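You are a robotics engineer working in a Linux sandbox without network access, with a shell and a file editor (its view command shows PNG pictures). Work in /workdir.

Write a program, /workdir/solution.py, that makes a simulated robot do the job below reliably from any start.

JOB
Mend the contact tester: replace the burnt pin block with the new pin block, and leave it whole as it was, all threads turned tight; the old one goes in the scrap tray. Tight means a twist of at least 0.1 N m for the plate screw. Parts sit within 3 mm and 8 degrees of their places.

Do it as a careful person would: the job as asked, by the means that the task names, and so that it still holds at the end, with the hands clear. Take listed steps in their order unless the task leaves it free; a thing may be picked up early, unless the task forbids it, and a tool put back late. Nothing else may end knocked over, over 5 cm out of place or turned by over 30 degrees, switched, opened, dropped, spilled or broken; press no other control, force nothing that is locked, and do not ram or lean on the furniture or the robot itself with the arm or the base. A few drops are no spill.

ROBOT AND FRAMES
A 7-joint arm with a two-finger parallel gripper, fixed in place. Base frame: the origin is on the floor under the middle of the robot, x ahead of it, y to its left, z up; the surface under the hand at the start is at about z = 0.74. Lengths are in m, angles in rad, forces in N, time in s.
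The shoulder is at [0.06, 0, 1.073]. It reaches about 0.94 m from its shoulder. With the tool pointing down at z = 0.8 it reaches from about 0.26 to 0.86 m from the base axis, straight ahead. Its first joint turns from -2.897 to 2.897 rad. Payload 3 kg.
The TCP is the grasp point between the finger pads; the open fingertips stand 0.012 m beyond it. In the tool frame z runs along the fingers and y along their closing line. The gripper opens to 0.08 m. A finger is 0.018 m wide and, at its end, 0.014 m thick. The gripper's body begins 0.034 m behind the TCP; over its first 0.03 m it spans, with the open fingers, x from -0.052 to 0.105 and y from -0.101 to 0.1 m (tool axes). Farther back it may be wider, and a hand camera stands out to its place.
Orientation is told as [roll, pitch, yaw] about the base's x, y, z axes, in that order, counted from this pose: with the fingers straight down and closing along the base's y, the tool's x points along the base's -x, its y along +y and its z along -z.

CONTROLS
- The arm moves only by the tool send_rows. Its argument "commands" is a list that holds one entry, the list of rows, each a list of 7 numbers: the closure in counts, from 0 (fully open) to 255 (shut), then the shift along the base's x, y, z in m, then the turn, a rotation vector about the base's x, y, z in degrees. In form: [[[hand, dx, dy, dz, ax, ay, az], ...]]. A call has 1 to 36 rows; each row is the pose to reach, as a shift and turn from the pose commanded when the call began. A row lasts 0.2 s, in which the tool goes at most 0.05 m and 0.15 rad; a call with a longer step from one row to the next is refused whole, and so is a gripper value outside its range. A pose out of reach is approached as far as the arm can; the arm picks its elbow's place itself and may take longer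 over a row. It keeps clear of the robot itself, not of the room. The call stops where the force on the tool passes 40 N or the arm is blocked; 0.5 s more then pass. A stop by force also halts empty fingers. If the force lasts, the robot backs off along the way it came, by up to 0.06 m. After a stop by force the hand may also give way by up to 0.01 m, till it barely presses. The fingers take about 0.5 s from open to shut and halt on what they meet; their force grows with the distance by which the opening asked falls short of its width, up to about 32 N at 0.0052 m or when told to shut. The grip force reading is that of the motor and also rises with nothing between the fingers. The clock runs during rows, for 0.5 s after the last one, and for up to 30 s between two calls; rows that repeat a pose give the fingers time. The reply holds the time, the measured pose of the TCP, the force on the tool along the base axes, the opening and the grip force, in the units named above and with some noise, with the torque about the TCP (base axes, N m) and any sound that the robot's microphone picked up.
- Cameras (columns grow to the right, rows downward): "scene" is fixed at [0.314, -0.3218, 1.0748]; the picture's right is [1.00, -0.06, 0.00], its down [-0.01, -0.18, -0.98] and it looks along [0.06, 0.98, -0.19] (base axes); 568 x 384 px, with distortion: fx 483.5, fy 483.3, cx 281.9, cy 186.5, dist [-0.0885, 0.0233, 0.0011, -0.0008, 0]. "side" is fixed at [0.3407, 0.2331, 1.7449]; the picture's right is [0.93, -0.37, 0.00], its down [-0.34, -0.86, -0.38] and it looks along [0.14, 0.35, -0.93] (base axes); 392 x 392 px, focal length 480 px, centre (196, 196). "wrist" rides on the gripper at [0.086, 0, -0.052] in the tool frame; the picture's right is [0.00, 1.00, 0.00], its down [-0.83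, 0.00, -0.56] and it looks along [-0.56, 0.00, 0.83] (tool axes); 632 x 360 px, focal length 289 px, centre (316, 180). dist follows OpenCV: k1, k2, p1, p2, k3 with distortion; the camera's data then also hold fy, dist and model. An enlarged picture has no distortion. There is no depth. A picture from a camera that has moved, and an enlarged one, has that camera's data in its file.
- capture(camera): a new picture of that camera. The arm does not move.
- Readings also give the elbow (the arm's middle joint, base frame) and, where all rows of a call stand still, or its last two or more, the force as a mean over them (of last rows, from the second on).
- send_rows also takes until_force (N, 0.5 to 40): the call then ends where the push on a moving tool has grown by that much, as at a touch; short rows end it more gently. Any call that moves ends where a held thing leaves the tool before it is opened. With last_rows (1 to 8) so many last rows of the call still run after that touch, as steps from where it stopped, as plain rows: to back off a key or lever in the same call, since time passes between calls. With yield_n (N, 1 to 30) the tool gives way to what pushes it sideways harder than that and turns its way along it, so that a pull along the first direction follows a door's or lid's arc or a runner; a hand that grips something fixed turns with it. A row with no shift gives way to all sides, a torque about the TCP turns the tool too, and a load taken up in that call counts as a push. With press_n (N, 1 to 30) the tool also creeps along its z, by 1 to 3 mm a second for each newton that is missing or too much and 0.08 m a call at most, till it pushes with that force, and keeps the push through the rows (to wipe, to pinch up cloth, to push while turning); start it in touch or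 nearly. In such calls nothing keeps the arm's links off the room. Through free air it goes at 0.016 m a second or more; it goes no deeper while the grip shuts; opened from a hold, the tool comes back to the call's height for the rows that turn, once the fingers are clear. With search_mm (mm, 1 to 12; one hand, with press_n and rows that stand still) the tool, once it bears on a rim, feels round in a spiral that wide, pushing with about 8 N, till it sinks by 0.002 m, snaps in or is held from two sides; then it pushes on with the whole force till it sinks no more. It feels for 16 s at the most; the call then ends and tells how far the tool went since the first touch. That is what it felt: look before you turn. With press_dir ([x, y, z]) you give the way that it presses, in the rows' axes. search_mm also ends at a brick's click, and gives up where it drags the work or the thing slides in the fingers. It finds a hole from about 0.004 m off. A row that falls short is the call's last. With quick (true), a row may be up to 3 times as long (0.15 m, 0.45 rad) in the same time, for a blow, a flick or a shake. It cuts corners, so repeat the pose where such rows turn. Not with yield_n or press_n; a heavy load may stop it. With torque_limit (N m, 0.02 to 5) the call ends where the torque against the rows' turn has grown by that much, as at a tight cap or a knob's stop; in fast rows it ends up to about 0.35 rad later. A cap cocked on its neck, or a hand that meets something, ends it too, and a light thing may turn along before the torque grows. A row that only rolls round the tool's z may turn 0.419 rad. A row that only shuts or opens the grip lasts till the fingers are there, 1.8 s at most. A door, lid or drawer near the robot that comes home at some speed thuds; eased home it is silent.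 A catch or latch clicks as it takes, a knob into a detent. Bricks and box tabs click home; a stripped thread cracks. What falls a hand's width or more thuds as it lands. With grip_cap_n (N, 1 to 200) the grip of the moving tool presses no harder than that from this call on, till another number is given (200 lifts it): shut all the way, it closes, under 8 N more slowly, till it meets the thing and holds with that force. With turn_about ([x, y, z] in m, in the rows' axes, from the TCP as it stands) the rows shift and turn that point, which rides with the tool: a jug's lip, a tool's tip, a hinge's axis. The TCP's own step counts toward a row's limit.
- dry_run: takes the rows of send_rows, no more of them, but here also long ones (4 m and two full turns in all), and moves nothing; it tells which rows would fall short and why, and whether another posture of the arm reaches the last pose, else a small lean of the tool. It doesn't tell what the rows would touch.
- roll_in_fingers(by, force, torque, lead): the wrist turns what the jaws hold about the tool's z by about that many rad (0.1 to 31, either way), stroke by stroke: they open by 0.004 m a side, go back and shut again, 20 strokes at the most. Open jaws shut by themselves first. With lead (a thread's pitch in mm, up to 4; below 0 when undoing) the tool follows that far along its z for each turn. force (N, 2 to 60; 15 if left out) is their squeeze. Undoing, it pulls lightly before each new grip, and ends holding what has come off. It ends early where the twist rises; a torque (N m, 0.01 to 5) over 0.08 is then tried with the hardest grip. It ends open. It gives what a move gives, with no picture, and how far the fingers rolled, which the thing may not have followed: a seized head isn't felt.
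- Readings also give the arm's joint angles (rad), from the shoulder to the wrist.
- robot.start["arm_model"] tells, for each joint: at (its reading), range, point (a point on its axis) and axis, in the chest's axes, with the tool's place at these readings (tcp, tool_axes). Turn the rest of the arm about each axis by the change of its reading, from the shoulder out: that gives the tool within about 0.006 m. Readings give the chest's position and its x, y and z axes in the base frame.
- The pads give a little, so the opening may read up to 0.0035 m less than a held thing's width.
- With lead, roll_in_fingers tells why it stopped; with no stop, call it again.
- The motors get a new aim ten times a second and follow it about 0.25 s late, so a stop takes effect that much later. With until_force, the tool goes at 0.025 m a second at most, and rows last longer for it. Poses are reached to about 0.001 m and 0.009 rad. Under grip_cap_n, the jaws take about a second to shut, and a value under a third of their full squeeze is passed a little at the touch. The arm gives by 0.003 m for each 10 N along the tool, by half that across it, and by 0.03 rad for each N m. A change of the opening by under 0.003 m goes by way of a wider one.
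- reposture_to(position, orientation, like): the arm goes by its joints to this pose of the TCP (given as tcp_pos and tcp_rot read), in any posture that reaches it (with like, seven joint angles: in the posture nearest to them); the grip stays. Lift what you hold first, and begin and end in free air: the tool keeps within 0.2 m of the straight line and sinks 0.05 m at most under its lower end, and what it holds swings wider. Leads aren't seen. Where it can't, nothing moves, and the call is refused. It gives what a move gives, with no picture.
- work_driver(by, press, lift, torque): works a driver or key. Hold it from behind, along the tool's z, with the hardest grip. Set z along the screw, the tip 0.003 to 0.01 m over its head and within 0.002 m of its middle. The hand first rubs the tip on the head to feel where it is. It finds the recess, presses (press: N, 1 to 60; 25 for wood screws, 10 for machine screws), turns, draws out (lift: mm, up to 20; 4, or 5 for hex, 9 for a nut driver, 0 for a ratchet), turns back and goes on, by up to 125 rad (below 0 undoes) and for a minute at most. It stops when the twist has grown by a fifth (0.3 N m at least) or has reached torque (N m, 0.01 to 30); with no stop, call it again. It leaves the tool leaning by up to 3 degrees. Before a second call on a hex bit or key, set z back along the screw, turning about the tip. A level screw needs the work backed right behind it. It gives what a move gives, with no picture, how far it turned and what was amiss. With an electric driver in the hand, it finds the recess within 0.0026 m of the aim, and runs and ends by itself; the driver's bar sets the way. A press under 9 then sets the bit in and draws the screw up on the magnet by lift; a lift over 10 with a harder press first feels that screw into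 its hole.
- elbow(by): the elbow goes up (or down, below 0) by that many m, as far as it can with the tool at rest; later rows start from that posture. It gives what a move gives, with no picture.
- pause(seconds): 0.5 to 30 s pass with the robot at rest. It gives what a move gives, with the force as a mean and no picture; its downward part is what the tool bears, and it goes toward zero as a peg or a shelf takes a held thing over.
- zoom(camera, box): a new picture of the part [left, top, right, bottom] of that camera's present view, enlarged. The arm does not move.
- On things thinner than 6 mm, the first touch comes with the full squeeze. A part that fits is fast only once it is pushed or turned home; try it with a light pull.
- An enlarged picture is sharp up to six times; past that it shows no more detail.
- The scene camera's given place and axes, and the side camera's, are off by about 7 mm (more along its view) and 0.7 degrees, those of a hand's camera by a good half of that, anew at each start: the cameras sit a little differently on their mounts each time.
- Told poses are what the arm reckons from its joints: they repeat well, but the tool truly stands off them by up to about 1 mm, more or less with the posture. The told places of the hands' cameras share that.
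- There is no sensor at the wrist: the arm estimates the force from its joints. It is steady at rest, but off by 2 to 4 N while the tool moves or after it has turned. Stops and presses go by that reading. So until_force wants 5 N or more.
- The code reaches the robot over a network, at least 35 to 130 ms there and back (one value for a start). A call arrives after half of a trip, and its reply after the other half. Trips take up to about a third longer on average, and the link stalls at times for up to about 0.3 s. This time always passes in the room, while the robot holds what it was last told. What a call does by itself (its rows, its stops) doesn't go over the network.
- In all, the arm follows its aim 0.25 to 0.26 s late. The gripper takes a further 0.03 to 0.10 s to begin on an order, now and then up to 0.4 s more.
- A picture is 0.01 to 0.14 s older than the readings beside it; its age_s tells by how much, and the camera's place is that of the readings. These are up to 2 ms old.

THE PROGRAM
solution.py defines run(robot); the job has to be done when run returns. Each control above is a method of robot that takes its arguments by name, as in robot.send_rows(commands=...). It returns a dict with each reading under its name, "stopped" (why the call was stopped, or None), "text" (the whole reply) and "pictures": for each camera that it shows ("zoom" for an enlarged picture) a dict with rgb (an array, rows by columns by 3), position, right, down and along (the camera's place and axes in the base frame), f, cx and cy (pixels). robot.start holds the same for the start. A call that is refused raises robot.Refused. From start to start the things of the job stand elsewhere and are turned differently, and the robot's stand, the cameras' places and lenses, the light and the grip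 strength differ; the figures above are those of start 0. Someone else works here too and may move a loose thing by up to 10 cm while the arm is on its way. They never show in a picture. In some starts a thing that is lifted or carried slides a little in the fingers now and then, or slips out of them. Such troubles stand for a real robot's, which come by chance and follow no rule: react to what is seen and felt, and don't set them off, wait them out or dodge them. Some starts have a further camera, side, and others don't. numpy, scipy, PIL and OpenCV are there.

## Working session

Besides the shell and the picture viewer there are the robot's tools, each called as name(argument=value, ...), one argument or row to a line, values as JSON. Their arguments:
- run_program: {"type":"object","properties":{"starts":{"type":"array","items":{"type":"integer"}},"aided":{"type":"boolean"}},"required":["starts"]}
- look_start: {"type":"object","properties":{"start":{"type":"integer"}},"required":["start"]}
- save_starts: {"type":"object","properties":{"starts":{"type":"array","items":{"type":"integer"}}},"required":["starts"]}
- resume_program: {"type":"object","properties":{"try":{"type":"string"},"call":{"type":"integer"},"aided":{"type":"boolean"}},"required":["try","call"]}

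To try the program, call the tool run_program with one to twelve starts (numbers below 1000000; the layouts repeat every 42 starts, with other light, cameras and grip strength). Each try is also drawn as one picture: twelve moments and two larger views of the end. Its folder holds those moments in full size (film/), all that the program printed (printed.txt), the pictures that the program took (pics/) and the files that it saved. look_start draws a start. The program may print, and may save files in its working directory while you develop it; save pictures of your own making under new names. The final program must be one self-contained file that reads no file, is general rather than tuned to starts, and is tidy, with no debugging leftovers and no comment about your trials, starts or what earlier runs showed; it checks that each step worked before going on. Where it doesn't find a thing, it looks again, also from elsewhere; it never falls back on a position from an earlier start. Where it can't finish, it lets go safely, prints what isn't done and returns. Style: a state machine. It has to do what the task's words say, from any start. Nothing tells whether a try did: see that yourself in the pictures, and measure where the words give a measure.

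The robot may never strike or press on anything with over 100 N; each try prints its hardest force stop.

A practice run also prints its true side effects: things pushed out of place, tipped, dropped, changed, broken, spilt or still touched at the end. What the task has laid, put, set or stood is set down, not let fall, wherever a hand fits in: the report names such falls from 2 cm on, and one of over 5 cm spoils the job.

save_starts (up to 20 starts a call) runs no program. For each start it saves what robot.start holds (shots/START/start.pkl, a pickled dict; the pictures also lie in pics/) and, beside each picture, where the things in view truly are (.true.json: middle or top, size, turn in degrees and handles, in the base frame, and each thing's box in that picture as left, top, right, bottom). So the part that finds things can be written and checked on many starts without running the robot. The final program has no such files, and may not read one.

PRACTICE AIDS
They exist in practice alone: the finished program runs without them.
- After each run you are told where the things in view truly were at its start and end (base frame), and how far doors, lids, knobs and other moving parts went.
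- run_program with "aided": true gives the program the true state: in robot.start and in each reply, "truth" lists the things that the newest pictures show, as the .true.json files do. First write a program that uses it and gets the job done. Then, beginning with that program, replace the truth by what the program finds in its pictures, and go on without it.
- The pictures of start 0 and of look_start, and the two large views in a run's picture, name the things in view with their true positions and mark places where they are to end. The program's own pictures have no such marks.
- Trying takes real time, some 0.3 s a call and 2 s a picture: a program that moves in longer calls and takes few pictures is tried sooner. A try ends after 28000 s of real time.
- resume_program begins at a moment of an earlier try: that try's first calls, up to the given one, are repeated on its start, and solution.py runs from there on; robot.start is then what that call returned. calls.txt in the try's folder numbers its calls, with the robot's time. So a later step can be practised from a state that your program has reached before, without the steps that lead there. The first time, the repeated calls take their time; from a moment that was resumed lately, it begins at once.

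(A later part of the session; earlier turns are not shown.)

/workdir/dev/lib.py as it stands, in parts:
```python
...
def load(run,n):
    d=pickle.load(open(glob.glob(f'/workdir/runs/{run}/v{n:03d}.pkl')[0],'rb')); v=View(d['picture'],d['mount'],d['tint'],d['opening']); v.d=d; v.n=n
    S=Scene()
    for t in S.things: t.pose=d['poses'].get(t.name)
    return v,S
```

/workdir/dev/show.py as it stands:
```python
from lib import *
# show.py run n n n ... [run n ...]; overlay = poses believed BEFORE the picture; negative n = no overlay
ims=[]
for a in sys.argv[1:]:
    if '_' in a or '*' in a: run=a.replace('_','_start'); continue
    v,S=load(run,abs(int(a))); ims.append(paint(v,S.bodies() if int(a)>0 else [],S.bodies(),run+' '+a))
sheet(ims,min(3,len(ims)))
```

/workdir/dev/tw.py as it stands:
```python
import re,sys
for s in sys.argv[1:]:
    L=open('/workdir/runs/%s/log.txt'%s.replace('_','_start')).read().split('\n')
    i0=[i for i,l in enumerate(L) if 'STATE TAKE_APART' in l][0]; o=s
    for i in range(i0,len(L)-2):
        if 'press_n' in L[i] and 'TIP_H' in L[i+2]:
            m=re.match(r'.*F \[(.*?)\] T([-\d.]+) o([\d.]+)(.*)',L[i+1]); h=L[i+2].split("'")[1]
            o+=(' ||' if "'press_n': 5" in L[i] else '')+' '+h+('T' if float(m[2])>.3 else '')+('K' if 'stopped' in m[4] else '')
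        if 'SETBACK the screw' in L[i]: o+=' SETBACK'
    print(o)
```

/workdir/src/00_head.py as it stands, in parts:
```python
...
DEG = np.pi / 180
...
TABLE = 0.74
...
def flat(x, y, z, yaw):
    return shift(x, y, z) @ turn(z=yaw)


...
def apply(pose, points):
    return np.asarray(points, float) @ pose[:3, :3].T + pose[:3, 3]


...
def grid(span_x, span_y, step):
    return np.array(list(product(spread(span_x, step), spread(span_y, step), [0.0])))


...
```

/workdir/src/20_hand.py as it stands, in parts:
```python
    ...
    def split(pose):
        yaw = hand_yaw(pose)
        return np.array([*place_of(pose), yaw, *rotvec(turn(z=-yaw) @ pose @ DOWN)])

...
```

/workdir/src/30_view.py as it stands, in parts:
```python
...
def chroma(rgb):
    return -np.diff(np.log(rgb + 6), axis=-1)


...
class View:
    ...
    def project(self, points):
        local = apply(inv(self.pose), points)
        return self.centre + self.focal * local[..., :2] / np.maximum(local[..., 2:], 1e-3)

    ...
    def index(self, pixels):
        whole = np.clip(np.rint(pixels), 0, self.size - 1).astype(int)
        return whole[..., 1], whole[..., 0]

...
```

run_program(
  starts=[88,89,90,91,92,93,94,95,96,97,98,99],
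)

```text
start 88: the program ran to its end; ended at 1032 s after 477 calls; force stops 0; side effects: none; picture: runs/039_start88/film.png
truly, at the start (base frame, m): new pin block middle [0.516, 0.537, 0.758], turned -7.0 degrees; keeper plate middle [0.585, 0.578, 0.8], turned -45.0 degrees; brass spacer middle [0.534, 0.629, 0.811], turned -45.0 degrees; nest plate middle [0.585, 0.578, 0.831], turned -45.0 degrees; plate screw middle [0.534, 0.629, 0.822], turned -45.0 degrees; plate screw middle [0.635, 0.527, 0.822], turned -45.0 degrees; burnt pin block middle [0.601, 0.561, 0.798], turned -45.0 degrees; scrap tray top [0.684, 0.394, 0.744], turned -49.0 degrees; scrap tray middle [0.684, 0.394, 0.752], turned -49.0 degrees; electric cross screwdriver middle [0.776, 0.484, 0.899], turned -45.0 degrees; way bar (green end pushed in: it drives in; red: o middle [0.773, 0.48, 0.848], slid to 0.005 (shut -0.005, open 0.005)
truly, at the end (base frame, m): new pin block middle [0.601, 0.562, 0.798], turned -45.0 degrees; keeper plate middle [0.584, 0.578, 0.8], turned -45.0 degrees; brass spacer middle [0.534, 0.629, 0.811], turned -45.0 degrees; nest plate middle [0.584, 0.579, 0.83], turned -45.0 degrees; plate screw middle [0.534, 0.629, 0.822], turned 49.0 degrees; plate screw middle [0.635, 0.527, 0.822], turned -93.0 degrees; burnt pin block middle [0.684, 0.396, 0.762], turned -139.0 degrees; scrap tray top [0.684, 0.394, 0.744], turned -49.0 degrees; electric cross screwdriver middle [0.78, 0.483, 0.899], turned -45.0 degrees; way bar (green end pushed in: it drives in; red: o middle [0.775, 0.48, 0.849], slid to 0.005 (shut -0.005, open 0.005); scrap tray middle [0.684, 0.394, 0.752], turned -49.0 degrees; electric cross screwdriver shaft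 middle [0.778, 0.484, 0.795], turned to 1407.5 degrees (shut 0.0, open 360.0); cross screwdriver middle [0.838, 0.423, 0.841], turned -45.0 degrees; screw stand middle [0.468, 0.737, 0.749], turned -45.0 degrees
truly, parts that move: way bar (green end pushed in: it drives in; red: o slides from -5 (shut) to 5 (open) mm: 5 at the start, -5 to 5 on the way, 5 at the end; electric cross screwdriver shaft turns from 0 (shut) to 360 (open) degrees: 0 at the start, 0 to 8621.5 on the way, 1407.5 at the end
Trying to fit the new pin block, the keeper plate, the spacers and the nest plate: the keeper plate is no longer in the fingers.
Trying to fit the new pin block, the keeper plate, the spacers and the nest plate: the fingers did not close on the keeper plate.
Trying to fit the new pin block, the keeper plate, the spacers and the nest plate: there is no way to handle the keeper plate as it is.
The contact tester is mended.
sim 1032 real 1049 cpu 72 pics 108

start 89: the program ran to its end; ended at 786 s after 374 calls; force stops 2, the hardest at 40 N; side effects: none; picture: runs/039_start89/film.png
truly, at the start (base frame, m): new pin block middle [0.674, 0.515, 0.758], turned 125.0 degrees; keeper plate middle [0.549, 0.472, 0.8], turned -45.0 degrees; brass spacer middle [0.498, 0.523, 0.811], turned -45.0 degrees; nest plate middle [0.549, 0.472, 0.831], turned -45.0 degrees; plate screw middle [0.498, 0.523, 0.822], turned -45.0 degrees; plate screw middle [0.6, 0.421, 0.822], turned -45.0 degrees; burnt pin block middle [0.566, 0.455, 0.798], turned -45.0 degrees; scrap tray top [0.648, 0.288, 0.744], turned -49.0 degrees; electric cross screwdriver middle [0.741, 0.377, 0.899], turned -45.0 degrees; way bar (green end pushed in: it drives in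; red: o middle [0.738, 0.374, 0.848], slid to 0.005 (shut -0.005, open 0.005); scrap tray middle [0.648, 0.288, 0.752], turned -49.0 degrees; cross screwdriver middle [0.803, 0.317, 0.841], turned -45.0 degrees; electric cross screwdriver shaft middle [0.742, 0.378, 0.795], turned to 0.0 degrees (shut 0.0, open 360.0)
truly, at the end (base frame, m): new pin block middle [0.566, 0.456, 0.798], turned 135.0 degrees; keeper plate middle [0.549, 0.472, 0.8], turned -45.0 degrees; brass spacer middle [0.498, 0.523, 0.811], turned -45.0 degrees; nest plate middle [0.549, 0.472, 0.83], turned -45.0 degrees; plate screw middle [0.498, 0.523, 0.822], turned 131.0 degrees; plate screw middle [0.6, 0.421, 0.822], turned -73.0 degrees; burnt pin block middle [0.649, 0.289, 0.762], turned -139.0 degrees; scrap tray top [0.648, 0.288, 0.744], turned -49.0 degrees; electric cross screwdriver middle [0.743, 0.376, 0.899], turned -45.0 degrees; way bar (green end pushed in: it drives in; red: o middle [0.739, 0.373, 0.848], slid to 0.005 (shut -0.005, open 0.005); scrap tray middle [0.648, 0.288, 0.752], turned -49.0 degrees; electric cross screwdriver shaft middle [0.742, 0.378, 0.795], turned to 2714.7 degrees (shut 0.0, open 360.0); cross screwdriver middle [0.803, 0.317, 0.841], turned -45.0 degrees; screw stand middle [0.432, 0.631, 0.749], turned -45.0 degrees
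truly, parts that move: way bar (green end pushed in: it drives in; red: o slides from -5 (shut) to 5 (open) mm: 5 at the start, -5 to 5 on the way, 5 at the end; electric cross screwdriver shaft turns from 0 (shut) to 360 (open) degrees: 0 at the start, 0 to 9808.5 on the way, 2714.7 at the end
The contact tester is mended.
sim 786 real 837 cpu 40 pics 83

start 90: the program ran to its end; ended at 883 s after 413 calls; force stops 3, the hardest at 40 N; side effects: none; picture: runs/039_start90/film.png
truly, at the start (base frame, m): new pin block middle [0.406, 0.65, 0.758], turned 167.0 degrees; keeper plate middle [0.549, 0.613, 0.8], turned -45.0 degrees; brass spacer middle [0.498, 0.664, 0.811], turned -45.0 degrees; nest plate middle [0.549, 0.613, 0.831], turned -45.0 degrees; plate screw middle [0.498, 0.664, 0.822], turned -45.0 degrees; plate screw middle [0.6, 0.562, 0.822], turned -45.0 degrees; burnt pin block middle [0.566, 0.597, 0.798], turned -45.0 degrees; scrap tray top [0.648, 0.429, 0.744], turned -49.0 degrees
truly, at the end (base frame, m): new pin block middle [0.566, 0.597, 0.798], turned -45.0 degrees; keeper plate middle [0.55, 0.614, 0.8], turned -45.0 degrees; brass spacer middle [0.498, 0.665, 0.811], turned 0.0 degrees; nest plate middle [0.549, 0.614, 0.83], turned -45.0 degrees; plate screw middle [0.498, 0.664, 0.822], turned -174.0 degrees; plate screw middle [0.6, 0.562, 0.822], turned 167.0 degrees; burnt pin block middle [0.649, 0.43, 0.762], turned -139.0 degrees; scrap tray top [0.648, 0.429, 0.744], turned -49.0 degrees; electric cross screwdriver middle [0.742, 0.517, 0.899], turned -44.0 degrees; way bar (green end pushed in: it drives in; red: o middle [0.738, 0.515, 0.848], slid to 0.005 (shut -0.005, open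 0.005); scrap tray middle [0.648, 0.429, 0.752], turned -49.0 degrees; cross screwdriver middle [0.803, 0.459, 0.841], turned -45.0 degrees; screw stand middle [0.432, 0.772, 0.749], turned -45.0 degrees
truly, parts that move: way bar (green end pushed in: it drives in; red: o slides from -5 (shut) to 5 (open) mm: 5 at the start, -5 to 5 on the way, 5 at the end; electric cross screwdriver shaft turns from 0 (shut) to 360 (open) degrees: 0 at the start, 0 to 10507.1 on the way, 3158.9 at the end
Trying to tighten the plate screws: something holds the hand down.
The contact tester is mended.
sim 883 real 918 cpu 45 pics 88

start 91: the program ran to its end; ended at 738 s after 347 calls; force stops 0; side effects: none; picture: runs/039_start91/film.png
truly, at the start (base frame, m): new pin block middle [0.43, 0.639, 0.758], turned -157.0 degrees; keeper plate middle [0.514, 0.436, 0.8], turned -45.0 degrees; brass spacer middle [0.463, 0.487, 0.811], turned -45.0 degrees; nest plate middle [0.514, 0.436, 0.831], turned -45.0 degrees; plate screw middle [0.463, 0.487, 0.822], turned -45.0 degrees; plate screw middle [0.565, 0.385, 0.822], turned -45.0 degrees; burnt pin block middle [0.531, 0.42, 0.798], turned -45.0 degrees; scrap tray top [0.491, 0.32, 0.744], turned 143.0 degrees; scrap tray middle [0.491, 0.32, 0.752], turned 143.0 degrees; electric cross screwdriver middle [0.706, 0.342, 0.899], turned -45.0 degrees; screw stand middle [0.397, 0.595, 0.749], turned -45.0 degrees; way bar (green end pushed in: it drives in; red: o middle [0.703, 0.339, 0.848], slid to 0.005 (shut -0.005, open 0.005); electric cross screwdriver shaft middle [0.707, 0.342, 0.795], turned to 0.0 degrees (shut 0.0, open 360.0); cross screwdriver middle [0.768, 0.282, 0.841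], turned -45.0 degrees
truly, at the end (base frame, m): new pin block middle [0.531, 0.419, 0.798], turned -44.0 degrees; keeper plate middle [0.514, 0.436, 0.8], turned -45.0 degrees; brass spacer middle [0.463, 0.487, 0.811], turned -45.0 degrees; nest plate middle [0.514, 0.436, 0.83], turned -45.0 degrees; plate screw middle [0.463, 0.487, 0.822], turned 136.0 degrees; plate screw middle [0.565, 0.385, 0.822], turned -3.0 degrees; burnt pin block middle [0.491, 0.319, 0.762], turned -127.0 degrees; scrap tray top [0.491, 0.32, 0.744], turned 143.0 degrees; electric cross screwdriver middle [0.706, 0.34, 0.899], turned -53.0 degrees; scrap tray middle [0.491, 0.32, 0.752], turned 143.0 degrees; way bar (green end pushed in: it drives in; red: o middle [0.702, 0.338, 0.848], slid to 0.005 (shut -0.005, open 0.005); electric cross screwdriver shaft middle [0.707, 0.342, 0.795], turned to 3399.8 degrees (shut 0.0, open 360.0); cross screwdriver middle [0.768, 0.282, 0.841], turned -45.0 degrees; screw stand middle [0.397, 0.595, 0.749], turned -45.0 degrees
truly, parts that move: way bar (green end pushed in: it drives in; red: o slides from -5 (shut) to 5 (open) mm: 5 at the start, -5 to 5 on the way, 5 at the end; electric cross screwdriver shaft turns from 0 (shut) to 360 (open) degrees: 0 at the start, 0 to 9434 on the way, 3399.8 at the end
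The contact tester is mended.
sim 738 real 798 cpu 37 pics 81

start 92: the program ran to its end; ended at 877 s after 412 calls; force stops 0; side effects: none; picture: runs/039_start92/film.png
truly, at the start (base frame, m): new pin block middle [0.421, 0.548, 0.758], turned -162.0 degrees; keeper plate middle [0.514, 0.578, 0.8], turned -45.0 degrees; brass spacer middle [0.463, 0.629, 0.811], turned -45.0 degrees; nest plate middle [0.514, 0.578, 0.831], turned -45.0 degrees; burnt pin block middle [0.53, 0.561, 0.798], turned -45.0 degrees; scrap tray top [0.613, 0.394, 0.744], turned -49.0 degrees
truly, at the end (base frame, m): new pin block middle [0.531, 0.562, 0.798], turned -45.0 degrees; keeper plate middle [0.515, 0.578, 0.8], turned -45.0 degrees; brass spacer middle [0.463, 0.629, 0.811], turned -45.0 degrees; nest plate middle [0.515, 0.578, 0.83], turned -45.0 degrees; plate screw middle [0.463, 0.629, 0.822], turned -115.0 degrees; plate screw middle [0.565, 0.527, 0.822], turned 121.0 degrees; burnt pin block middle [0.613, 0.394, 0.762], turned -139.0 degrees; scrap tray top [0.613, 0.394, 0.744], turned -49.0 degrees; electric cross screwdriver middle [0.71, 0.484, 0.899], turned -37.0 degrees; way bar (green end pushed in: it drives in; red: o middle [0.705, 0.48, 0.849], slid to 0.005 (shut -0.005, open 0.005); scrap tray middle [0.613, 0.394, 0.752], turned -49.0 degrees; electric cross screwdriver shaft middle [0.707, 0.484, 0.795], turned to 2679.0 degrees (shut 0.0, open 360.0); cross screwdriver middle [0.768, 0.423, 0.841], turned -45.0 degrees; screw stand middle [0.397, 0.737, 0.749], turned -45.0 degrees
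truly, parts that move: way bar (green end pushed in: it drives in; red: o slides from -5 (shut) to 5 (open) mm: 5 at the start, -5 to 5 on the way, 5 at the end; electric cross screwdriver shaft turns from 0 (shut) to 360 (open) degrees: 0 at the start, 0 to 9709.6 on the way, 2679 at the end
Trying to take off the nest plate, the spacers and the keeper plate: the first spacer is no longer in the fingers.
The contact tester is mended.
sim 877 real 905 cpu 48 pics 94

start 93: the program ran to its end; ended at 785 s after 370 calls; force stops 0; side effects: none; picture: runs/039_start93/film.png
truly, at the start (base frame, m): new pin block middle [0.389, 0.492, 0.758], turned 17.0 degrees; keeper plate middle [0.478, 0.613, 0.8], turned -45.0 degrees; brass spacer middle [0.428, 0.664, 0.811], turned -45.0 degrees; nest plate middle [0.478, 0.613, 0.831], turned -45.0 degrees; burnt pin block middle [0.495, 0.597, 0.798], turned -45.0 degrees; scrap tray top [0.578, 0.429, 0.744], turned -49.0 degrees
truly, at the end (base frame, m): new pin block middle [0.495, 0.597, 0.798], turned 135.0 degrees; keeper plate middle [0.478, 0.613, 0.8], turned -45.0 degrees; brass spacer middle [0.427, 0.665, 0.811], turned -45.0 degrees; nest plate middle [0.478, 0.614, 0.83], turned -45.0 degrees; plate screw middle [0.428, 0.664, 0.822], turned -64.0 degrees; plate screw middle [0.529, 0.562, 0.822], turned -44.0 degrees; burnt pin block middle [0.578, 0.43, 0.762], turned -139.0 degrees; scrap tray top [0.578, 0.429, 0.744], turned -49.0 degrees; electric cross screwdriver middle [0.675, 0.52, 0.899], turned -38.0 degrees; way bar (green end pushed in: it drives in; red: o middle [0.67, 0.516, 0.849], slid to 0.005 (shut -0.005, open 0.005); scrap tray middle [0.578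, 0.429, 0.752], turned -49.0 degrees; electric cross screwdriver shaft middle [0.672, 0.52, 0.795], turned to 1282.2 degrees (shut 0.0, open 360.0); cross screwdriver middle [0.732, 0.459, 0.841], turned -45.0 degrees; screw stand middle [0.362, 0.772, 0.749], turned -45.0 degrees; leaflet middle [0.515, 0.834, 0.873], turned -39.0 degrees
truly, parts that move: way bar (green end pushed in: it drives in; red: o slides from -5 (shut) to 5 (open) mm: 5 at the start, -5 to 5 on the way, 5 at the end; electric cross screwdriver shaft turns from 0 (shut) to 360 (open) degrees: 0 at the start, 0 to 9229.9 on the way, 1282.2 at the end
The contact tester is mended.
sim 785 real 830 cpu 37 pics 83

start 94: the program ran to its end; ended at 771 s after 355 calls; force stops 1, the hardest at 40 N; side effects: none; picture: runs/039_start94/film.png
truly, at the start (base frame, m): new pin block middle [0.267, 0.712, 0.758], turned 42.0 degrees; keeper plate middle [0.479, 0.542, 0.8], turned -45.0 degrees; brass spacer middle [0.428, 0.593, 0.811], turned -45.0 degrees; nest plate middle [0.479, 0.542, 0.831], turned -45.0 degrees; plate screw middle [0.428, 0.593, 0.822], turned -45.0 degrees; plate screw middle [0.53, 0.491, 0.822], turned -45.0 degrees; burnt pin block middle [0.495, 0.526, 0.798], turned -45.0 degrees; scrap tray top [0.306, 0.525, 0.744], turned -140.0 degrees; electric cross screwdriver middle [0.671, 0.448, 0.899], turned -45.0 degrees; way bar (green end pushed in: it drives in; red: o middle [0.667, 0.445, 0.848], slid to 0.005 (shut -0.005, open 0.005); scrap tray middle [0.306, 0.525, 0.752], turned -140.0 degrees; cross screwdriver middle [0.732, 0.388, 0.841], turned -45.0 degrees; electric cross screwdriver shaft middle [0.671, 0.448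, 0.795], turned to 0.0 degrees (shut 0.0, open 360.0)
truly, at the end (base frame, m): new pin block middle [0.495, 0.526, 0.798], turned 135.0 degrees; keeper plate middle [0.479, 0.542, 0.8], turned -45.0 degrees; brass spacer middle [0.427, 0.594, 0.811], turned -44.0 degrees; nest plate middle [0.479, 0.542, 0.83], turned -45.0 degrees; plate screw middle [0.428, 0.593, 0.822], turned 4.0 degrees; plate screw middle [0.53, 0.491, 0.822], turned -39.0 degrees; burnt pin block middle [0.306, 0.526, 0.762], turned -80.0 degrees; scrap tray top [0.306, 0.525, 0.744], turned -140.0 degrees; electric cross screwdriver middle [0.673, 0.448, 0.899], turned -42.0 degrees; scrap tray middle [0.306, 0.525, 0.752], turned -140.0 degrees; way bar (green end pushed in: it drives in; red: o middle [0.669, 0.445, 0.848], slid to 0.005 (shut -0.005, open 0.005); electric cross screwdriver shaft middle [0.672, 0.449, 0.795], turned to 3698.2 degrees (shut 0.0, open 360.0); cross screwdriver middle [0.732, 0.388, 0.841], turned -45.0 degrees; screw stand middle [0.362, 0.701, 0.749], turned -45.0 degrees
truly, parts that move: way bar (green end pushed in: it drives in; red: o slides from -5 (shut) to 5 (open) mm: 5 at the start, -5 to 5 on the way, 5 at the end; electric cross screwdriver shaft turns from 0 (shut) to 360 (open) degrees: 0 at the start, 0 to 9721.9 on the way, 3698.2 at the end
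The contact tester is mended.
sim 771 real 821 cpu 47 pics 85

start 95: the program ran to its end; ended at 845 s after 386 calls; force stops 3, the hardest at 40 N; side effects: none; picture: runs/039_start95/film.png
truly, at the start (base frame, m): new pin block middle [0.277, 0.663, 0.758], turned 147.0 degrees; keeper plate middle [0.443, 0.578, 0.8], turned -45.0 degrees; brass spacer middle [0.392, 0.629, 0.811], turned -45.0 degrees; nest plate middle [0.443, 0.578, 0.831], turned -45.0 degrees; plate screw middle [0.392, 0.629, 0.822], turned -45.0 degrees; plate screw middle [0.494, 0.527, 0.822], turned -45.0 degrees; burnt pin block middle [0.46, 0.561, 0.798], turned -45.0 degrees; scrap tray top [0.542, 0.394, 0.744], turned -49.0 degrees
truly, at the end (base frame, m): new pin block middle [0.46, 0.561, 0.798], turned 135.0 degrees; keeper plate middle [0.443, 0.578, 0.8], turned -45.0 degrees; brass spacer middle [0.392, 0.629, 0.811], turned -44.0 degrees; nest plate middle [0.443, 0.577, 0.83], turned -45.0 degrees; plate screw middle [0.392, 0.629, 0.822], turned -24.0 degrees; plate screw middle [0.494, 0.527, 0.822], turned 156.0 degrees; burnt pin block middle [0.542, 0.394, 0.762], turned -139.0 degrees; scrap tray top [0.542, 0.394, 0.744], turned -49.0 degrees; electric cross screwdriver middle [0.635, 0.482, 0.899], turned -45.0 degrees; way bar (green end pushed in: it drives in; red: o middle [0.632, 0.48, 0.848], slid to 0.005 (shut -0.005, open 0.005); scrap tray middle [0.542, 0.394, 0.752], turned -49.0 degrees; electric cross screwdriver shaft middle [0.636, 0.484, 0.795], turned to 4404.4 degrees (shut 0.0, open 360.0); cross screwdriver middle [0.697, 0.423, 0.841], turned -45.0 degrees; screw stand middle [0.326, 0.737, 0.749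], turned -45.0 degrees
truly, parts that move: way bar (green end pushed in: it drives in; red: o slides from -5 (shut) to 5 (open) mm: 5 at the start, -5 to 5 on the way, 5 at the end; electric cross screwdriver shaft turns from 0 (shut) to 360 (open) degrees: 0 at the start, 0 to 9524.9 on the way, 4404.4 at the end
Trying to fit the new pin block, the keeper plate, the spacers and the nest plate: the new pin block is no longer in the fingers.
Trying to fit the new pin block, the keeper plate, the spacers and the nest plate: the keeper plate is no longer in the fingers.
The contact tester is mended.
sim 844 real 886 cpu 49 pics 93

start 96: the program ran to its end; ended at 116 s after 66 calls; force stops 0; side effects: none; picture: runs/039_start96/film.png
truly, at the start (base frame, m): new pin block middle [0.345, 0.488, 0.758], turned -96.0 degrees; keeper plate middle [0.585, 0.507, 0.8], turned -45.0 degrees; brass spacer middle [0.534, 0.558, 0.811], turned -45.0 degrees; nest plate middle [0.585, 0.507, 0.831], turned -45.0 degrees; plate screw middle [0.534, 0.558, 0.822], turned -45.0 degrees; plate screw middle [0.636, 0.456, 0.822], turned -45.0 degrees; burnt pin block middle [0.601, 0.491, 0.798], turned -45.0 degrees; scrap tray top [0.684, 0.323, 0.744], turned -49.0 degrees
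truly, at the end (base frame, m): new pin block middle [0.345, 0.488, 0.758], turned -96.0 degrees; keeper plate middle [0.585, 0.507, 0.8], turned -45.0 degrees; brass spacer middle [0.534, 0.558, 0.811], turned -45.0 degrees; nest plate middle [0.585, 0.507, 0.831], turned -45.0 degrees; plate screw middle [0.534, 0.558, 0.822], turned -45.0 degrees; plate screw middle [0.636, 0.456, 0.822], turned -45.0 degrees; burnt pin block middle [0.601, 0.491, 0.798], turned -45.0 degrees; scrap tray top [0.684, 0.323, 0.744], turned -49.0 degrees
truly, parts that move: way bar (green end pushed in: it drives in; red: o slides from -5 (shut) to 5 (open) mm: 5 at the start, 5 to 5 on the way, 5 at the end
Trying to find the tester: the tester is not to be seen.
Trying to find the tester: the tester is not to be seen.
Trying to find the tester: the tester is not to be seen.
Trying to find the tester: the tester is not to be seen.
Trying to find the tester: the tester is not to be seen.
Trying to find the tester: the tester is not to be seen.
Not done: find the tester; find the tools and the tray; measure the tester closely; find the new pin block; undo the plate screws; stand the driver in its rack; see that the screws are loose; set the driver to drive in; take off the nest plate, the spacers and the keeper plate; put the burnt pin block in the scrap tray; fit the new pin block, the keeper plate, the spacers and the nest plate; see that the screws stand in their threads; tighten the plate screws; put the driver back as it stood; inspect the work.
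sim 116 real 131 cpu 3 pics 30

start 97: the program ran to its end; ended at 793 s after 379 calls; force stops 2, the hardest at 40 N; side effects: none; picture: runs/039_start97/film.png
truly, at the start (base frame, m): new pin block middle [0.337, 0.462, 0.758], turned -148.0 degrees; keeper plate middle [0.514, 0.507, 0.8], turned -45.0 degrees; brass spacer middle [0.463, 0.558, 0.811], turned -45.0 degrees; nest plate middle [0.514, 0.507, 0.831], turned -45.0 degrees; plate screw middle [0.463, 0.558, 0.822], turned -45.0 degrees; plate screw middle [0.565, 0.456, 0.822], turned -45.0 degrees; burnt pin block middle [0.531, 0.49, 0.798], turned -45.0 degrees; scrap tray top [0.613, 0.323, 0.744], turned -49.0 degrees; electric cross screwdriver middle [0.706, 0.413, 0.899], turned -45.0 degrees; scrap tray middle [0.613, 0.323, 0.752], turned -49.0 degrees; way bar (green end pushed in: it drives in; red: o middle [0.703, 0.409, 0.848], slid to 0.005 (shut -0.005, open 0.005)
truly, at the end (base frame, m): new pin block middle [0.53, 0.49, 0.798], turned -45.0 degrees; keeper plate middle [0.514, 0.507, 0.8], turned -45.0 degrees; brass spacer middle [0.464, 0.558, 0.811], turned -47.0 degrees; nest plate middle [0.514, 0.507, 0.83], turned -45.0 degrees; plate screw middle [0.463, 0.558, 0.822], turned 174.0 degrees; plate screw middle [0.565, 0.456, 0.822], turned -61.0 degrees; burnt pin block middle [0.611, 0.322, 0.762], turned -139.0 degrees; scrap tray top [0.613, 0.323, 0.744], turned -49.0 degrees; electric cross screwdriver middle [0.708, 0.415, 0.899], turned -52.0 degrees; way bar (green end pushed in: it drives in; red: o middle [0.704, 0.411, 0.849], slid to 0.005 (shut -0.005, open 0.005); scrap tray middle [0.613, 0.323, 0.752], turned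 -49.0 degrees; cross screwdriver middle [0.768, 0.352, 0.841], turned -45.0 degrees; screw stand middle [0.397, 0.666, 0.749], turned -45.0 degrees
truly, parts that move: way bar (green end pushed in: it drives in; red: o slides from -5 (shut) to 5 (open) mm: 5 at the start, -5 to 5 on the way, 5 at the end; electric cross screwdriver shaft turns from 0 (shut) to 360 (open) degrees: 0 at the start, 0 to 9086.7 on the way, 2880.9 at the end
Trying to fit the new pin block, the keeper plate, the spacers and the nest plate: the nest plate is no longer in the fingers.
The contact tester is mended.
sim 793 real 861 cpu 43 pics 88

start 98: the program ran to its end; ended at 744 s after 340 calls; force stops 2, the hardest at 40 N; side effects: none; picture: runs/039_start98/film.png
truly, at the start (base frame, m): new pin block middle [0.378, 0.526, 0.758], turned 133.0 degrees; keeper plate middle [0.478, 0.543, 0.8], turned -45.0 degrees; brass spacer middle [0.428, 0.593, 0.811], turned -45.0 degrees; nest plate middle [0.478, 0.543, 0.831], turned -45.0 degrees; plate screw middle [0.428, 0.593, 0.822], turned -45.0 degrees; plate screw middle [0.529, 0.492, 0.822], turned -45.0 degrees; burnt pin block middle [0.495, 0.526, 0.798], turned -45.0 degrees; scrap tray top [0.578, 0.359, 0.744], turned -49.0 degrees; electric cross screwdriver middle [0.67, 0.448, 0.899], turned -45.0 degrees
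truly, at the end (base frame, m): new pin block middle [0.495, 0.527, 0.798], turned 135.0 degrees; keeper plate middle [0.478, 0.543, 0.8], turned -45.0 degrees; brass spacer middle [0.428, 0.594, 0.811], turned -45.0 degrees; nest plate middle [0.478, 0.544, 0.83], turned -45.0 degrees; plate screw middle [0.428, 0.593, 0.822], turned 13.0 degrees; plate screw middle [0.529, 0.492, 0.822], turned 153.0 degrees; burnt pin block middle [0.578, 0.359, 0.762], turned -139.0 degrees; scrap tray top [0.578, 0.359, 0.744], turned -49.0 degrees; electric cross screwdriver middle [0.669, 0.45, 0.899], turned -45.0 degrees; way bar (green end pushed in: it drives in; red: o middle [0.666, 0.446, 0.848], slid to 0.005 (shut -0.005, open 0.005); scrap tray middle [0.578, 0.359, 0.752], turned -49.0 degrees; electric cross screwdriver shaft middle [0.671, 0.449, 0.795], turned to 3168.1 degrees (shut 0.0, open 360.0); cross screwdriver middle [0.732, 0.388, 0.841], turned -45.0 degrees; screw stand middle [0.362, 0.702, 0.749], turned -45.0 degrees
truly, parts that move: way bar (green end pushed in: it drives in; red: o slides from -5 (shut) to 5 (open) mm: 5 at the start, -5 to 5 on the way, 5 at the end; electric cross screwdriver shaft turns from 0 (shut) to 360 (open) degrees: 0 at the start, 0 to 8841.1 on the way, 3168.1 at the end
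The contact tester is mended.
sim 744 real 817 cpu 38 pics 79

start 99: the program ran to its end; ended at 950 s after 438 calls; force stops 0; side effects: none; picture: runs/039_start99/film.png
truly, at the start (base frame, m): new pin block middle [0.334, 0.677, 0.758], turned -72.0 degrees; keeper plate middle [0.514, 0.578, 0.8], turned -45.0 degrees; brass spacer middle [0.463, 0.629, 0.811], turned -45.0 degrees; nest plate middle [0.514, 0.578, 0.831], turned -45.0 degrees; burnt pin block middle [0.531, 0.561, 0.798], turned -45.0 degrees; scrap tray top [0.613, 0.394, 0.744], turned -49.0 degrees
truly, at the end (base frame, m): new pin block middle [0.531, 0.561, 0.798], turned -45.0 degrees; keeper plate middle [0.514, 0.578, 0.8], turned -45.0 degrees; brass spacer middle [0.463, 0.628, 0.811], turned -59.0 degrees; nest plate middle [0.514, 0.578, 0.83], turned -45.0 degrees; plate screw middle [0.463, 0.629, 0.822], turned -8.0 degrees; plate screw middle [0.565, 0.527, 0.822], turned 132.0 degrees; burnt pin block middle [0.613, 0.395, 0.762], turned -139.0 degrees; scrap tray top [0.613, 0.394, 0.744], turned -49.0 degrees; electric cross screwdriver middle [0.705, 0.485, 0.899], turned -37.0 degrees; way bar (green end pushed in: it drives in; red: o middle [0.703, 0.481, 0.848], slid to 0.005 (shut -0.005, open 0.005); scrap tray middle [0.613, 0.394, 0.752], turned -49.0 degrees; cross screwdriver middle [0.768, 0.423, 0.841], turned -45.0 degrees; screw stand middle [0.397, 0.737, 0.749], turned -45.0 degrees
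truly, parts that move: way bar (green end pushed in: it drives in; red: o slides from -5 (shut) to 5 (open) mm: 5 at the start, -5 to 5 on the way, 5 at the end; electric cross screwdriver shaft turns from 0 (shut) to 360 (open) degrees: 0 at the start, 0 to 8831.3 on the way, 1889.6 at the end
Trying to take off the nest plate, the spacers and the keeper plate: the first spacer is no longer in the fingers.
Trying to take off the nest plate, the spacers and the keeper plate: the first spacer is not where it was set down.
The contact tester is mended.
sim 950 real 969 cpu 51 pics 101
```

```bash
cd /workdir && ./L 039_96 | head -30; ./M 039_96 0 20 | head -30; ls runs/039_start96/pics | head -12; cd dev; python show.py 039_96 -1 -2 -3 -4 -5 -6
```

```text
 18.6 SETBACK the tester is not to be seen
 38.1 SETBACK the tester is not to be seen
 57.6 SETBACK the tester is not to be seen
 77.0 SETBACK the tester is not to be seen
 96.4 SETBACK the tester is not to be seen
 115.9 SETBACK the tester is not to be seen
 0.0 [ 345.3 174.5 1100.7] y0.0 l[0. 0.] F [0. 0. 0.] T0.00 o80.0 
 0.0 > [ 424.8 384.9 1122.2] y46.5 l[-4.5 4.3] 9 gap80
 2.9 [ 424.6 384.8 1121.8] y46.8 l[-4.7 4.4] F [-0.9 -3.5 1.4] T0.18 o80.0 
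 2.9 PIC 1 f289 bias [ 0.5 -0.3 0.4]
 2.9 > [ 382.9 416.8 1140.3] y81.5 l[ 5.7 -0.9] 8 gap80
 5.2 [ 382.9 416.9 1140.7] y81.6 l[ 5.5 -1.2] F [ 1.5 -4.6 0.2] T0.41 o80.0 
 5.2 PIC 2 f289 bias [-0.3 -0.8 -0.1]
 5.2 > [ 458.9 344.9 1140.3] y11.5 l[ 1.2 -5.7] 13 gap80
 8.5 [ 459.2 344.4 1139.6] y11.5 l[ 1.2 -5.8] F [ 0.4 -1.3 0.4] T0.06 o80.0 
 8.5 PIC 3 f289 bias [-0.5 -0.7 0.1]
 8.5 > [ 320.1 407.2 1148.4] y121.5 l[9.2 5.6] 19 gap80
 13.1 [ 320.1 406.8 1148.2] y121.2 l[9.3 5.4] F [-0.4 -4. 1.8] T0.32 o80.0 
 13.1 PIC 4 f289 bias [-0.2 -1.1 0.1]
 13.1 > [ 452.6 281.6 1148.4] y-28.5 l[-5.1 -9.5] 24 gap80
 18.6 [ 452.5 281.1 1148.6] y-28.4 l[-5.1 -9.5] F [ 0.6 0. -1.3] T-0.13 o80.0 
 18.6 PIC 5 f289 bias [-0.4 -1.1 0. ]
 18.6 SETBACK the tester is not to be seen
 18.6 > [ 411. 370.4 1122.2] y46.5 l[-4.5 4.3] 14 gap80
000_scene.json
000_scene.png
000_side.json
000_side.png
000_wrist.json
000_wrist.png
001_scene.json
001_scene.png
003_wrist.json
003_wrist.png
005_wrist.json
005_wrist.png
```

View /workdir/pics/a.png

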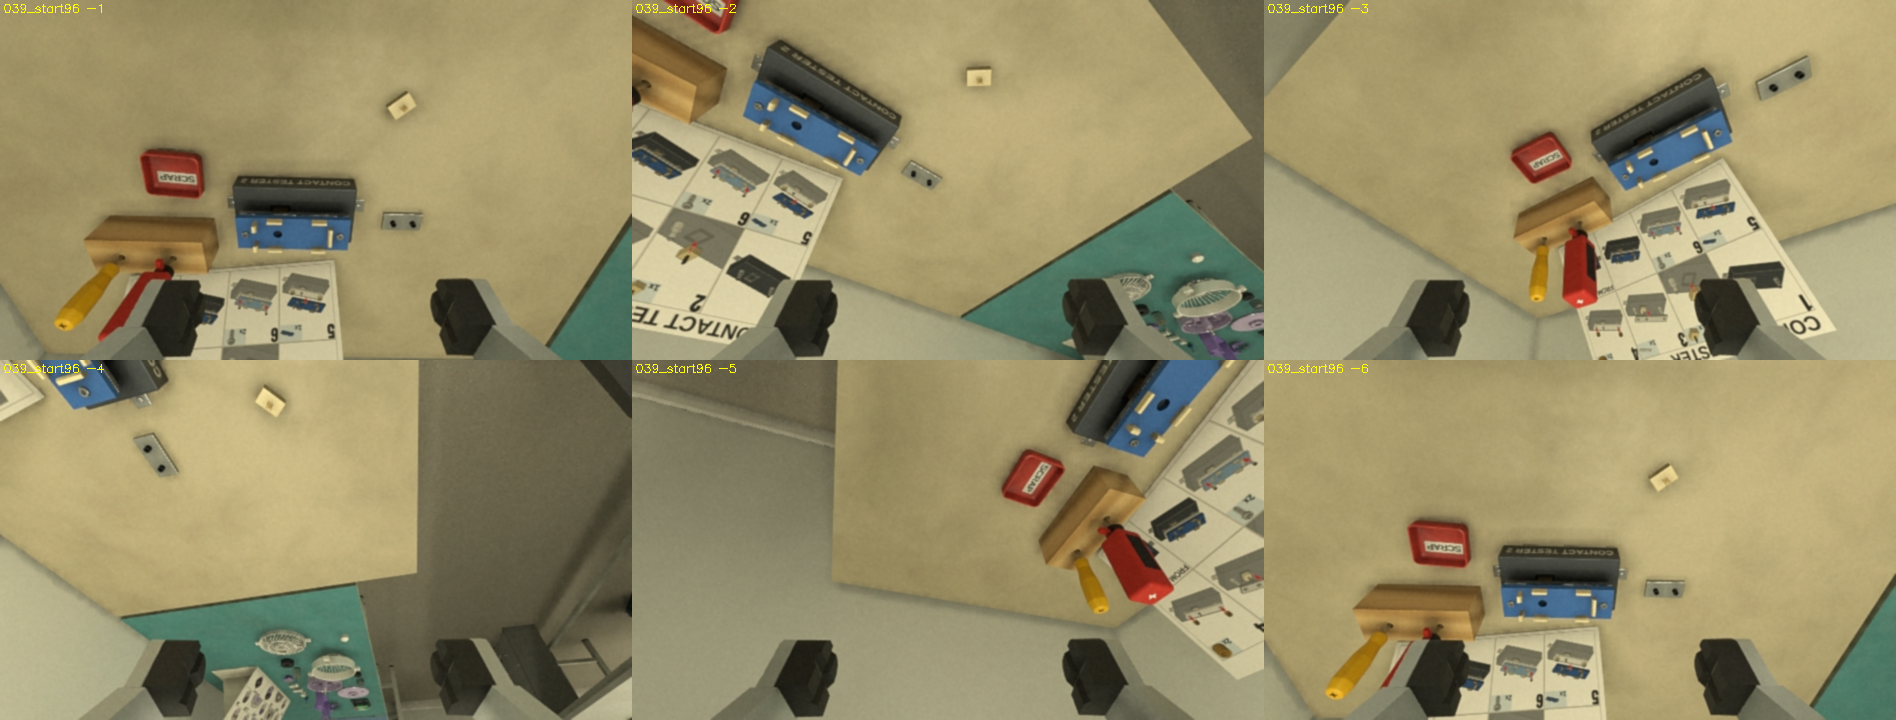

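```bash
cd /workdir/dev && cat > /tmp/t.py <<'E'
from lib import *
rows=[];seen=set()
for d in sorted(glob.glob('/workdir/runs/0[23][0-9]_start*'),reverse=True):
    s=d.split('start')[1]
    if s in seen or not os.path.exists(d+'/v004.pkl'): continue
    run=os.path.basename(d)
    try: v,_=load(run,1); v4,S=load(run,4)
    except Exception as e: continue
    if v.focal>300: continue
    T=S.base.pose if S.base.pose is not None else flat(.585,.507,TABLE,-45*DEG) if s=='96' else None
    if T is None: continue
    seen.add(s)
    px=v.project(apply(T,grid(.05,.015,.005)+[-.0,0,.088]))
    blue=np.median(chroma(v.rgb[v.index(px)]),0)
    med=np.median(chroma(v.rgb).reshape(-1,2),0)
    mid=np.median(chroma(v.rgb[:200,158:474]).reshape(-1,2),0)
    rows.append((int(s),*v4.tint,*med,*mid,*blue,*(blue-med),*(blue-[.03,.16])))
R=np.array(rows); print(len(R)); print('cols: tint, median, midmedian, blue, blue-median, blue-fixed')
for q in (0,5,50,95,100): print(q,np.percentile(R[:,1:],q,axis=0))
print(R[np.argsort(-R[:,4])[:5]]); print(R[np.argsort(R[:,4])[:3]])
E
./P /tmp/t.py
```

```text
82
cols: tint, median, midmedian, blue, blue-median, blue-fixed
0 [-0.03  0.07 -0.03  0.06 -0.03  0.06 -0.54 -0.52 -0.51 -0.62 -0.57 -0.68]
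5 [-0.01  0.11 -0.01  0.1  -0.01  0.1  -0.49 -0.48 -0.5  -0.62 -0.52 -0.64]
50 [ 0.04  0.17  0.04  0.15  0.04  0.16 -0.44 -0.43 -0.48 -0.59 -0.47 -0.59]
95 [ 0.09  0.23  0.09  0.22  0.09  0.23 -0.37 -0.38 -0.44 -0.56 -0.4  -0.54]
100 [ 0.12  0.29  0.11  0.34  0.11  0.34 -0.34 -0.27 -0.43 -0.55 -0.37 -0.43]
[[96.    0.03  0.16  0.08  0.34  0.08  0.34 -0.39 -0.27 -0.48 -0.61 -0.42 -0.43]
 [46.    0.11  0.29  0.11  0.28  0.11  0.28 -0.37 -0.33 -0.48 -0.6  -0.4  -0.49]
 [20.    0.07  0.24  0.07  0.23  0.07  0.24 -0.42 -0.38 -0.49 -0.61 -0.45 -0.54]
 [62.    0.06  0.24  0.07  0.23  0.07  0.23 -0.43 -0.39 -0.49 -0.61 -0.46 -0.55]
 [39.    0.07  0.23  0.06  0.23  0.06  0.23 -0.43 -0.4  -0.5  -0.62 -0.46 -0.56]]
[[52.   -0.01  0.07 -0.01  0.06 -0.01  0.06 -0.47 -0.52 -0.47 -0.58 -0.5  -0.68]
 [ 7.   -0.    0.09 -0.01  0.08 -0.01  0.08 -0.44 -0.47 -0.43 -0.55 -0.47 -0.63]
 [77.    0.02  0.12  0.02  0.1   0.02  0.1  -0.41 -0.46 -0.43 -0.56 -0.44 -0.62]]
```

```bash
cd /workdir && ./L 039_90 'SETBACK|TIGHTEN|HOLD elec|SCREW_HEAD' | tail -14; python dev/tw.py 039_88 039_89 039_90 039_91 039_92 039_93 039_94 039_95 039_97 039_98 039_99
```

```text
 675.7 SCREW_HEAD [0.6 0. 6. ]
 677.8 SCREW_HEAD [ 0.3 -0.1 6. ]
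 680.6 SCREW_HEAD [0.7 0. 6.1]
 682.7 SCREW_HEAD [0.3 0. 6.1]
 682.7 CHECK_SCREWS => STATE TIGHTEN_SCREWS
 709.1 HOLD electric driver [ 0. 0.1 -1.1] [-0. -0.1 0. ] origin [-0.4 0.3 -0.9]
 729.5 TIGHTEN_SCREWS => STATE TIGHTEN_SCREWS cpu1.2
 732.2 HOLD electric driver [-4.1 0. -6.6] [ 0.1 0.3 -0. ] origin [-3.3 -0.2 -7.1]
 751.6 SETBACK something holds the hand down
 756.7 HOLD electric driver [-0.9 0. -0.8] [ 0. 0.4 -0. ] origin [ 0.3 -0.1 -1.5]
 770.2 TIGHTEN_SCREWS => STATE RETURN_DRIVER
 775.2 HOLD electric driver [-0. 0. 0.] [0. 1.3 0. ] origin [ 3.6 -0.1 -2. ]
 874.5 SCREW_HEAD [0.8 0. 0.1]
 876.6 SCREW_HEAD [ 0.4 -0. 0.2]
039_88 || 6.15 4.45 2.35 0.35 0.05 -1.05 -1.15T -1.35 -1.44T || 6.32 4.42 2.02 -0.78 -0.87 -2.78T
039_89 || 6.74 4.65 2.34 0.44 -1.86 -2.36 -3.96 -4.16K || 8.19 6.99 4.59 2.49 1.69K 1.12 -0.59 -1.10 -1.08
039_90 || 7.57 5.87 3.67 1.37 -0.23 -3.33T -6.13T || 7.87 5.87 3.27 0.97 -0.33 0.47 -0.33T || 1.71 1.71K 1.92K
039_91 || 6.91 5.42 3.42 1.31 -0.68 -3.98T -5.89 || 7.21 5.91 3.91 2.01T -0.29 -3.19T
039_92 || 6.19 4.29 1.79 -0.51 -1.31 -3.20 -3.70 || 9.05 6.15 3.85 1.75 -0.04T -1.13 -1.93 -1.92
039_93 || 7.69 6.00 3.50 0.78T -0.82 -1.52T || 7.87T 6.97 4.66 2.65 2.07 2.07 2.07
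039_94 || 7.08 5.57 2.27 -0.03 -2.13 -5.73 -7.63 || 6.21 4.81 2.51 -0.58 -2.98T -4.18K
039_95 || 6.72 4.72 2.52 0.52 0.62 -0.38K || 6.96 4.66 2.76 0.46 -0.54K -0.05K
039_97 || 6.82 4.82 3.02 0.62 -0.29 -1.39 -1.68T -1.19 || 5.53 3.94 1.53 -1.67 -2.67K -3.27K
039_98 || 7.15 4.95 2.05 -0.45K -2.45T || 7.40 5.80 3.60 1.20 -1.10T -3.80
039_99 || 7.19 5.19 2.99 0.69 -1.31T -2.11 -4.31T || 8.29 6.69 4.59 2.49 0.49 -0.51T -1.41 -3.21T
```

```bash
cd /workdir && ./M 039_90 744 771 | cut -c1-130; echo; grep -n TIP_HEIGHT runs/039_start93/log.txt | tail -7 | sed -E 's/ +/ /g' | cut -c1-110
```

```text
 744.3 [-71.9 0.2 280.6] y120.5 l[24.7 14.5] F [0.7 1. 9.4] T-0.11 o41.8 
 744.3 TIP_HEIGHT ('0.97', '[-72.3 1.2 90.4] y-59.5 l[0.4 0.1]', -0.11)
 744.3 > [-71.9 0.2 280.6] y120.5 l[24.7 14.5] 5 {'press_n': 14, 'press_dir': [0, 0, -1]} gap35
 746.0 [-72.1 0.4 279.3] y119.9 l[24.8 14.2] F [ 1.1 -1.2 10.5] T0.20 o41.8 
 746.0 TIP_HEIGHT ('-0.33', '[-72.5 1.4 89.1] y-60.1 l[0.4 0.1]', 0.2)
 746.0 > [-72.1 0.4 279.3] y119.9 l[24.8 14.2] 5 {'press_n': 14, 'press_dir': [0, 0, -1]} gap35
 747.6 [-71.3 -0.1 280.1] y120.0 l[24.6 14.4] F [ 1.6 -2.6 13.7] T0.05 o41.8 
 747.6 TIP_HEIGHT ('0.47', '[-72.2 0.2 89.9] y-59.9 l[0.2 0.2]', 0.05)
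 747.6 > [-71.3 -0.1 280.1] y120.0 l[24.6 14.4] 5 {'press_n': 14, 'press_dir': [0, 0, -1]} gap35
 749.3 [-72.7 -0.3 279.3] y120.3 l[24.8 14.3] F [ 0.9 -0.7 12.4] T0.34 o42.0 
 749.3 TIP_HEIGHT ('-0.33', '[-72.7 1. 89.1] y-59.8 l[ 0.4 -0. ]', 0.34)
 749.3 > [-72.7 -0.3 283.3] y120.3 l[24.8 14.3] 2 gap35
 750.3 [-72. -0.2 280.1] y120.1 l[24.6 14.2] F [ 1.6 -0.5 8.5] T-0.14 o42.0 
 750.3 > [-72. -0.2 283.1] y120.1 l[24.6 14.2] 5 {'uf': 14} gap35
 751.6 [-72.5 -0.2 280.3] y120.6 l[24.5 14.3] F [-1. -0.6 0.6] T-0.13 o41.8 stopped in row 4: the force on the tool passed its lim
 751.6 SETBACK something holds the hand down
 751.6 > [-72.5 -0.2 340.3] y120.6 l[24.5 14.3] 14 {'uf': 12} gap35
 755.1 [-72.2 0.1 340.3] y120.5 l[24.6 14.4] F [ 0.2 -0.1 -2.1] T-0.11 o41.8 
 755.1 > [-72. 0.2 307.3] y120.0 l[24.5 14.1] 4 gap35
 756.7 [-72.3 0.6 306.9] y120.0 l[24.7 14.2] F [ 0.5 0.4 -3.2] T0.00 o41.8 
 756.7 PIC 76 f289 bias [-0.8 0.5 0.2]
 756.7 FIT 76 electric driver 0.86 [-71.9 0.4 118. ] y-60.1 l[-0.1 -0.2]
 756.7 HOLD electric driver [-0.9 0. -0.8] [ 0. 0.4 -0. ] origin [ 0.3 -0.1 -1.5]
 756.7 > [-71.7 -0.1 291.1] y120.0 l[24.8 14.4] 5 gap35
 758.8 [-71.5 0.3 290.9] y119.9 l[25.1 14.5] F [ 0.8 0.7 -2.4] T0.14 o41.8 
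 758.8 > [-71.7 -0.1 288.3] y120.0 l[24.8 14.4] 5 {'uf': 8} gap35
 760.5 [-72. -0.3 288.1] y119.9 l[25.1 14.5] F [-0.1 -0.3 -2.1] T0.10 o41.8 
 760.5 > [-71.8 -0.2 288.2] y119.9 l[24.9 14.4] 6 {'press_n': 5, 'press_dir': [0, 0, -1]} gap35
 762.3 [-71.5 -0.7 280.3] y119.8 l[24.8 14.4] F [-0.8 -1.6 2.3] T0.08 o41.8 
 762.3 TIP_HEIGHT ('1.71', '[-72. -0.6 91.1] y-60.1 l[-0. 0.1]', 0.08)
 762.3 > [-71.5 -0.7 280.3] y119.8 l[24.8 14.4] 5 {'press_n': 14, 'press_dir': [0, 0, -1]} gap35
 763.7 [-71.7 -0. 280.3] y120.6 l[25. 14.9] F [-0.7 -1.9 -1.9] T-0.05 o41.8 stopped in row 5: the force on the tool passed its lim
 763.7 TIP_HEIGHT ('1.71', '[-72.6 1.3 91.1] y-59.4 l[0.4 0.2]', -0.05)
 763.7 > [-71.7 -0. 280.3] y120.6 l[25. 14.9] 5 {'press_n': 14, 'press_dir': [0, 0, -1]} gap35
 765.5 [-73.2 0.2 280.5] y121.3 l[25.2 15.1] F [-0.4 -0.7 -2.1] T-0.29 o41.8 stopped in row 5: the force on the tool passed its li
 765.5 TIP_HEIGHT ('1.92', '[-74.1 2.7 91.3] y-58.8 l[0.7 0.2]', -0.29)
 765.5 > [-73.2 0.2 284.5] y121.3 l[25.2 15.1] 2 gap35
 766.5 [-73.2 0.3 283.3] y121.3 l[25.1 15.1] F [-1. -1.4 -4. ] T-0.11 o41.8 
 766.5 > [-73.2 0.3 287.2] y121.3 l[25.2 15.1] 6 {'uf': 14} gap35
 768.3 [-73.6 0.2 287.1] y121.3 l[25.1 15.1] F [ 0.1 0.6 -4.7] T0.01 o41.8 
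 768.3 > [-73.2 0.3 309.2] y121.3 l[25.2 15.1] 6 {'uf': 14} gap35
 770.2 [-72.9 0.6 309. ] y121.3 l[25.1 15.1] F [-0.5 0.2 -1.8] T-0.12 o41.8 
 770.2 TIGHTEN_SCREWS => STATE RETURN_DRIVER
 770.2 > [202.8 69. 275.6] y97.3 l[28.4 3.7] 21 gap35

766: 689.5 TIP_HEIGHT ('7.87', '[-71.2 -0.1 97.3] y-59.7 l[-0. -0.2]', 0.32) cpu0.0
769: 691.1 TIP_HEIGHT ('6.97', '[-74. -1. 96.4] y-59.6 l[-0.2 0.3]', 0.2) cpu0.0
772: 692.8 TIP_HEIGHT ('4.66', '[-74.1 -0.6 94.1] y-59.6 l[-0.2 0.3]', 0.15) cpu0.0
775: 694.4 TIP_HEIGHT ('2.65', '[-75.4 2.5 92.1] y-59.7 l[0.5 0.7]', 0.12) cpu0.0
778: 696.0 TIP_HEIGHT ('2.07', '[-71.1 -0.2 91.5] y-59.8 l[ 0. -0.2]', 0.23) cpu0.0
781: 697.6 TIP_HEIGHT ('2.07', '[-71.5 -0.9 91.5] y-59.8 l[-0. -0.1]', 0.3) cpu0.0
784: 699.2 TIP_HEIGHT ('2.07', '[-71.3 -0.9 91.5] y-59.7 l[-0.2 -0.1]', 0.25) cpu0.0
```

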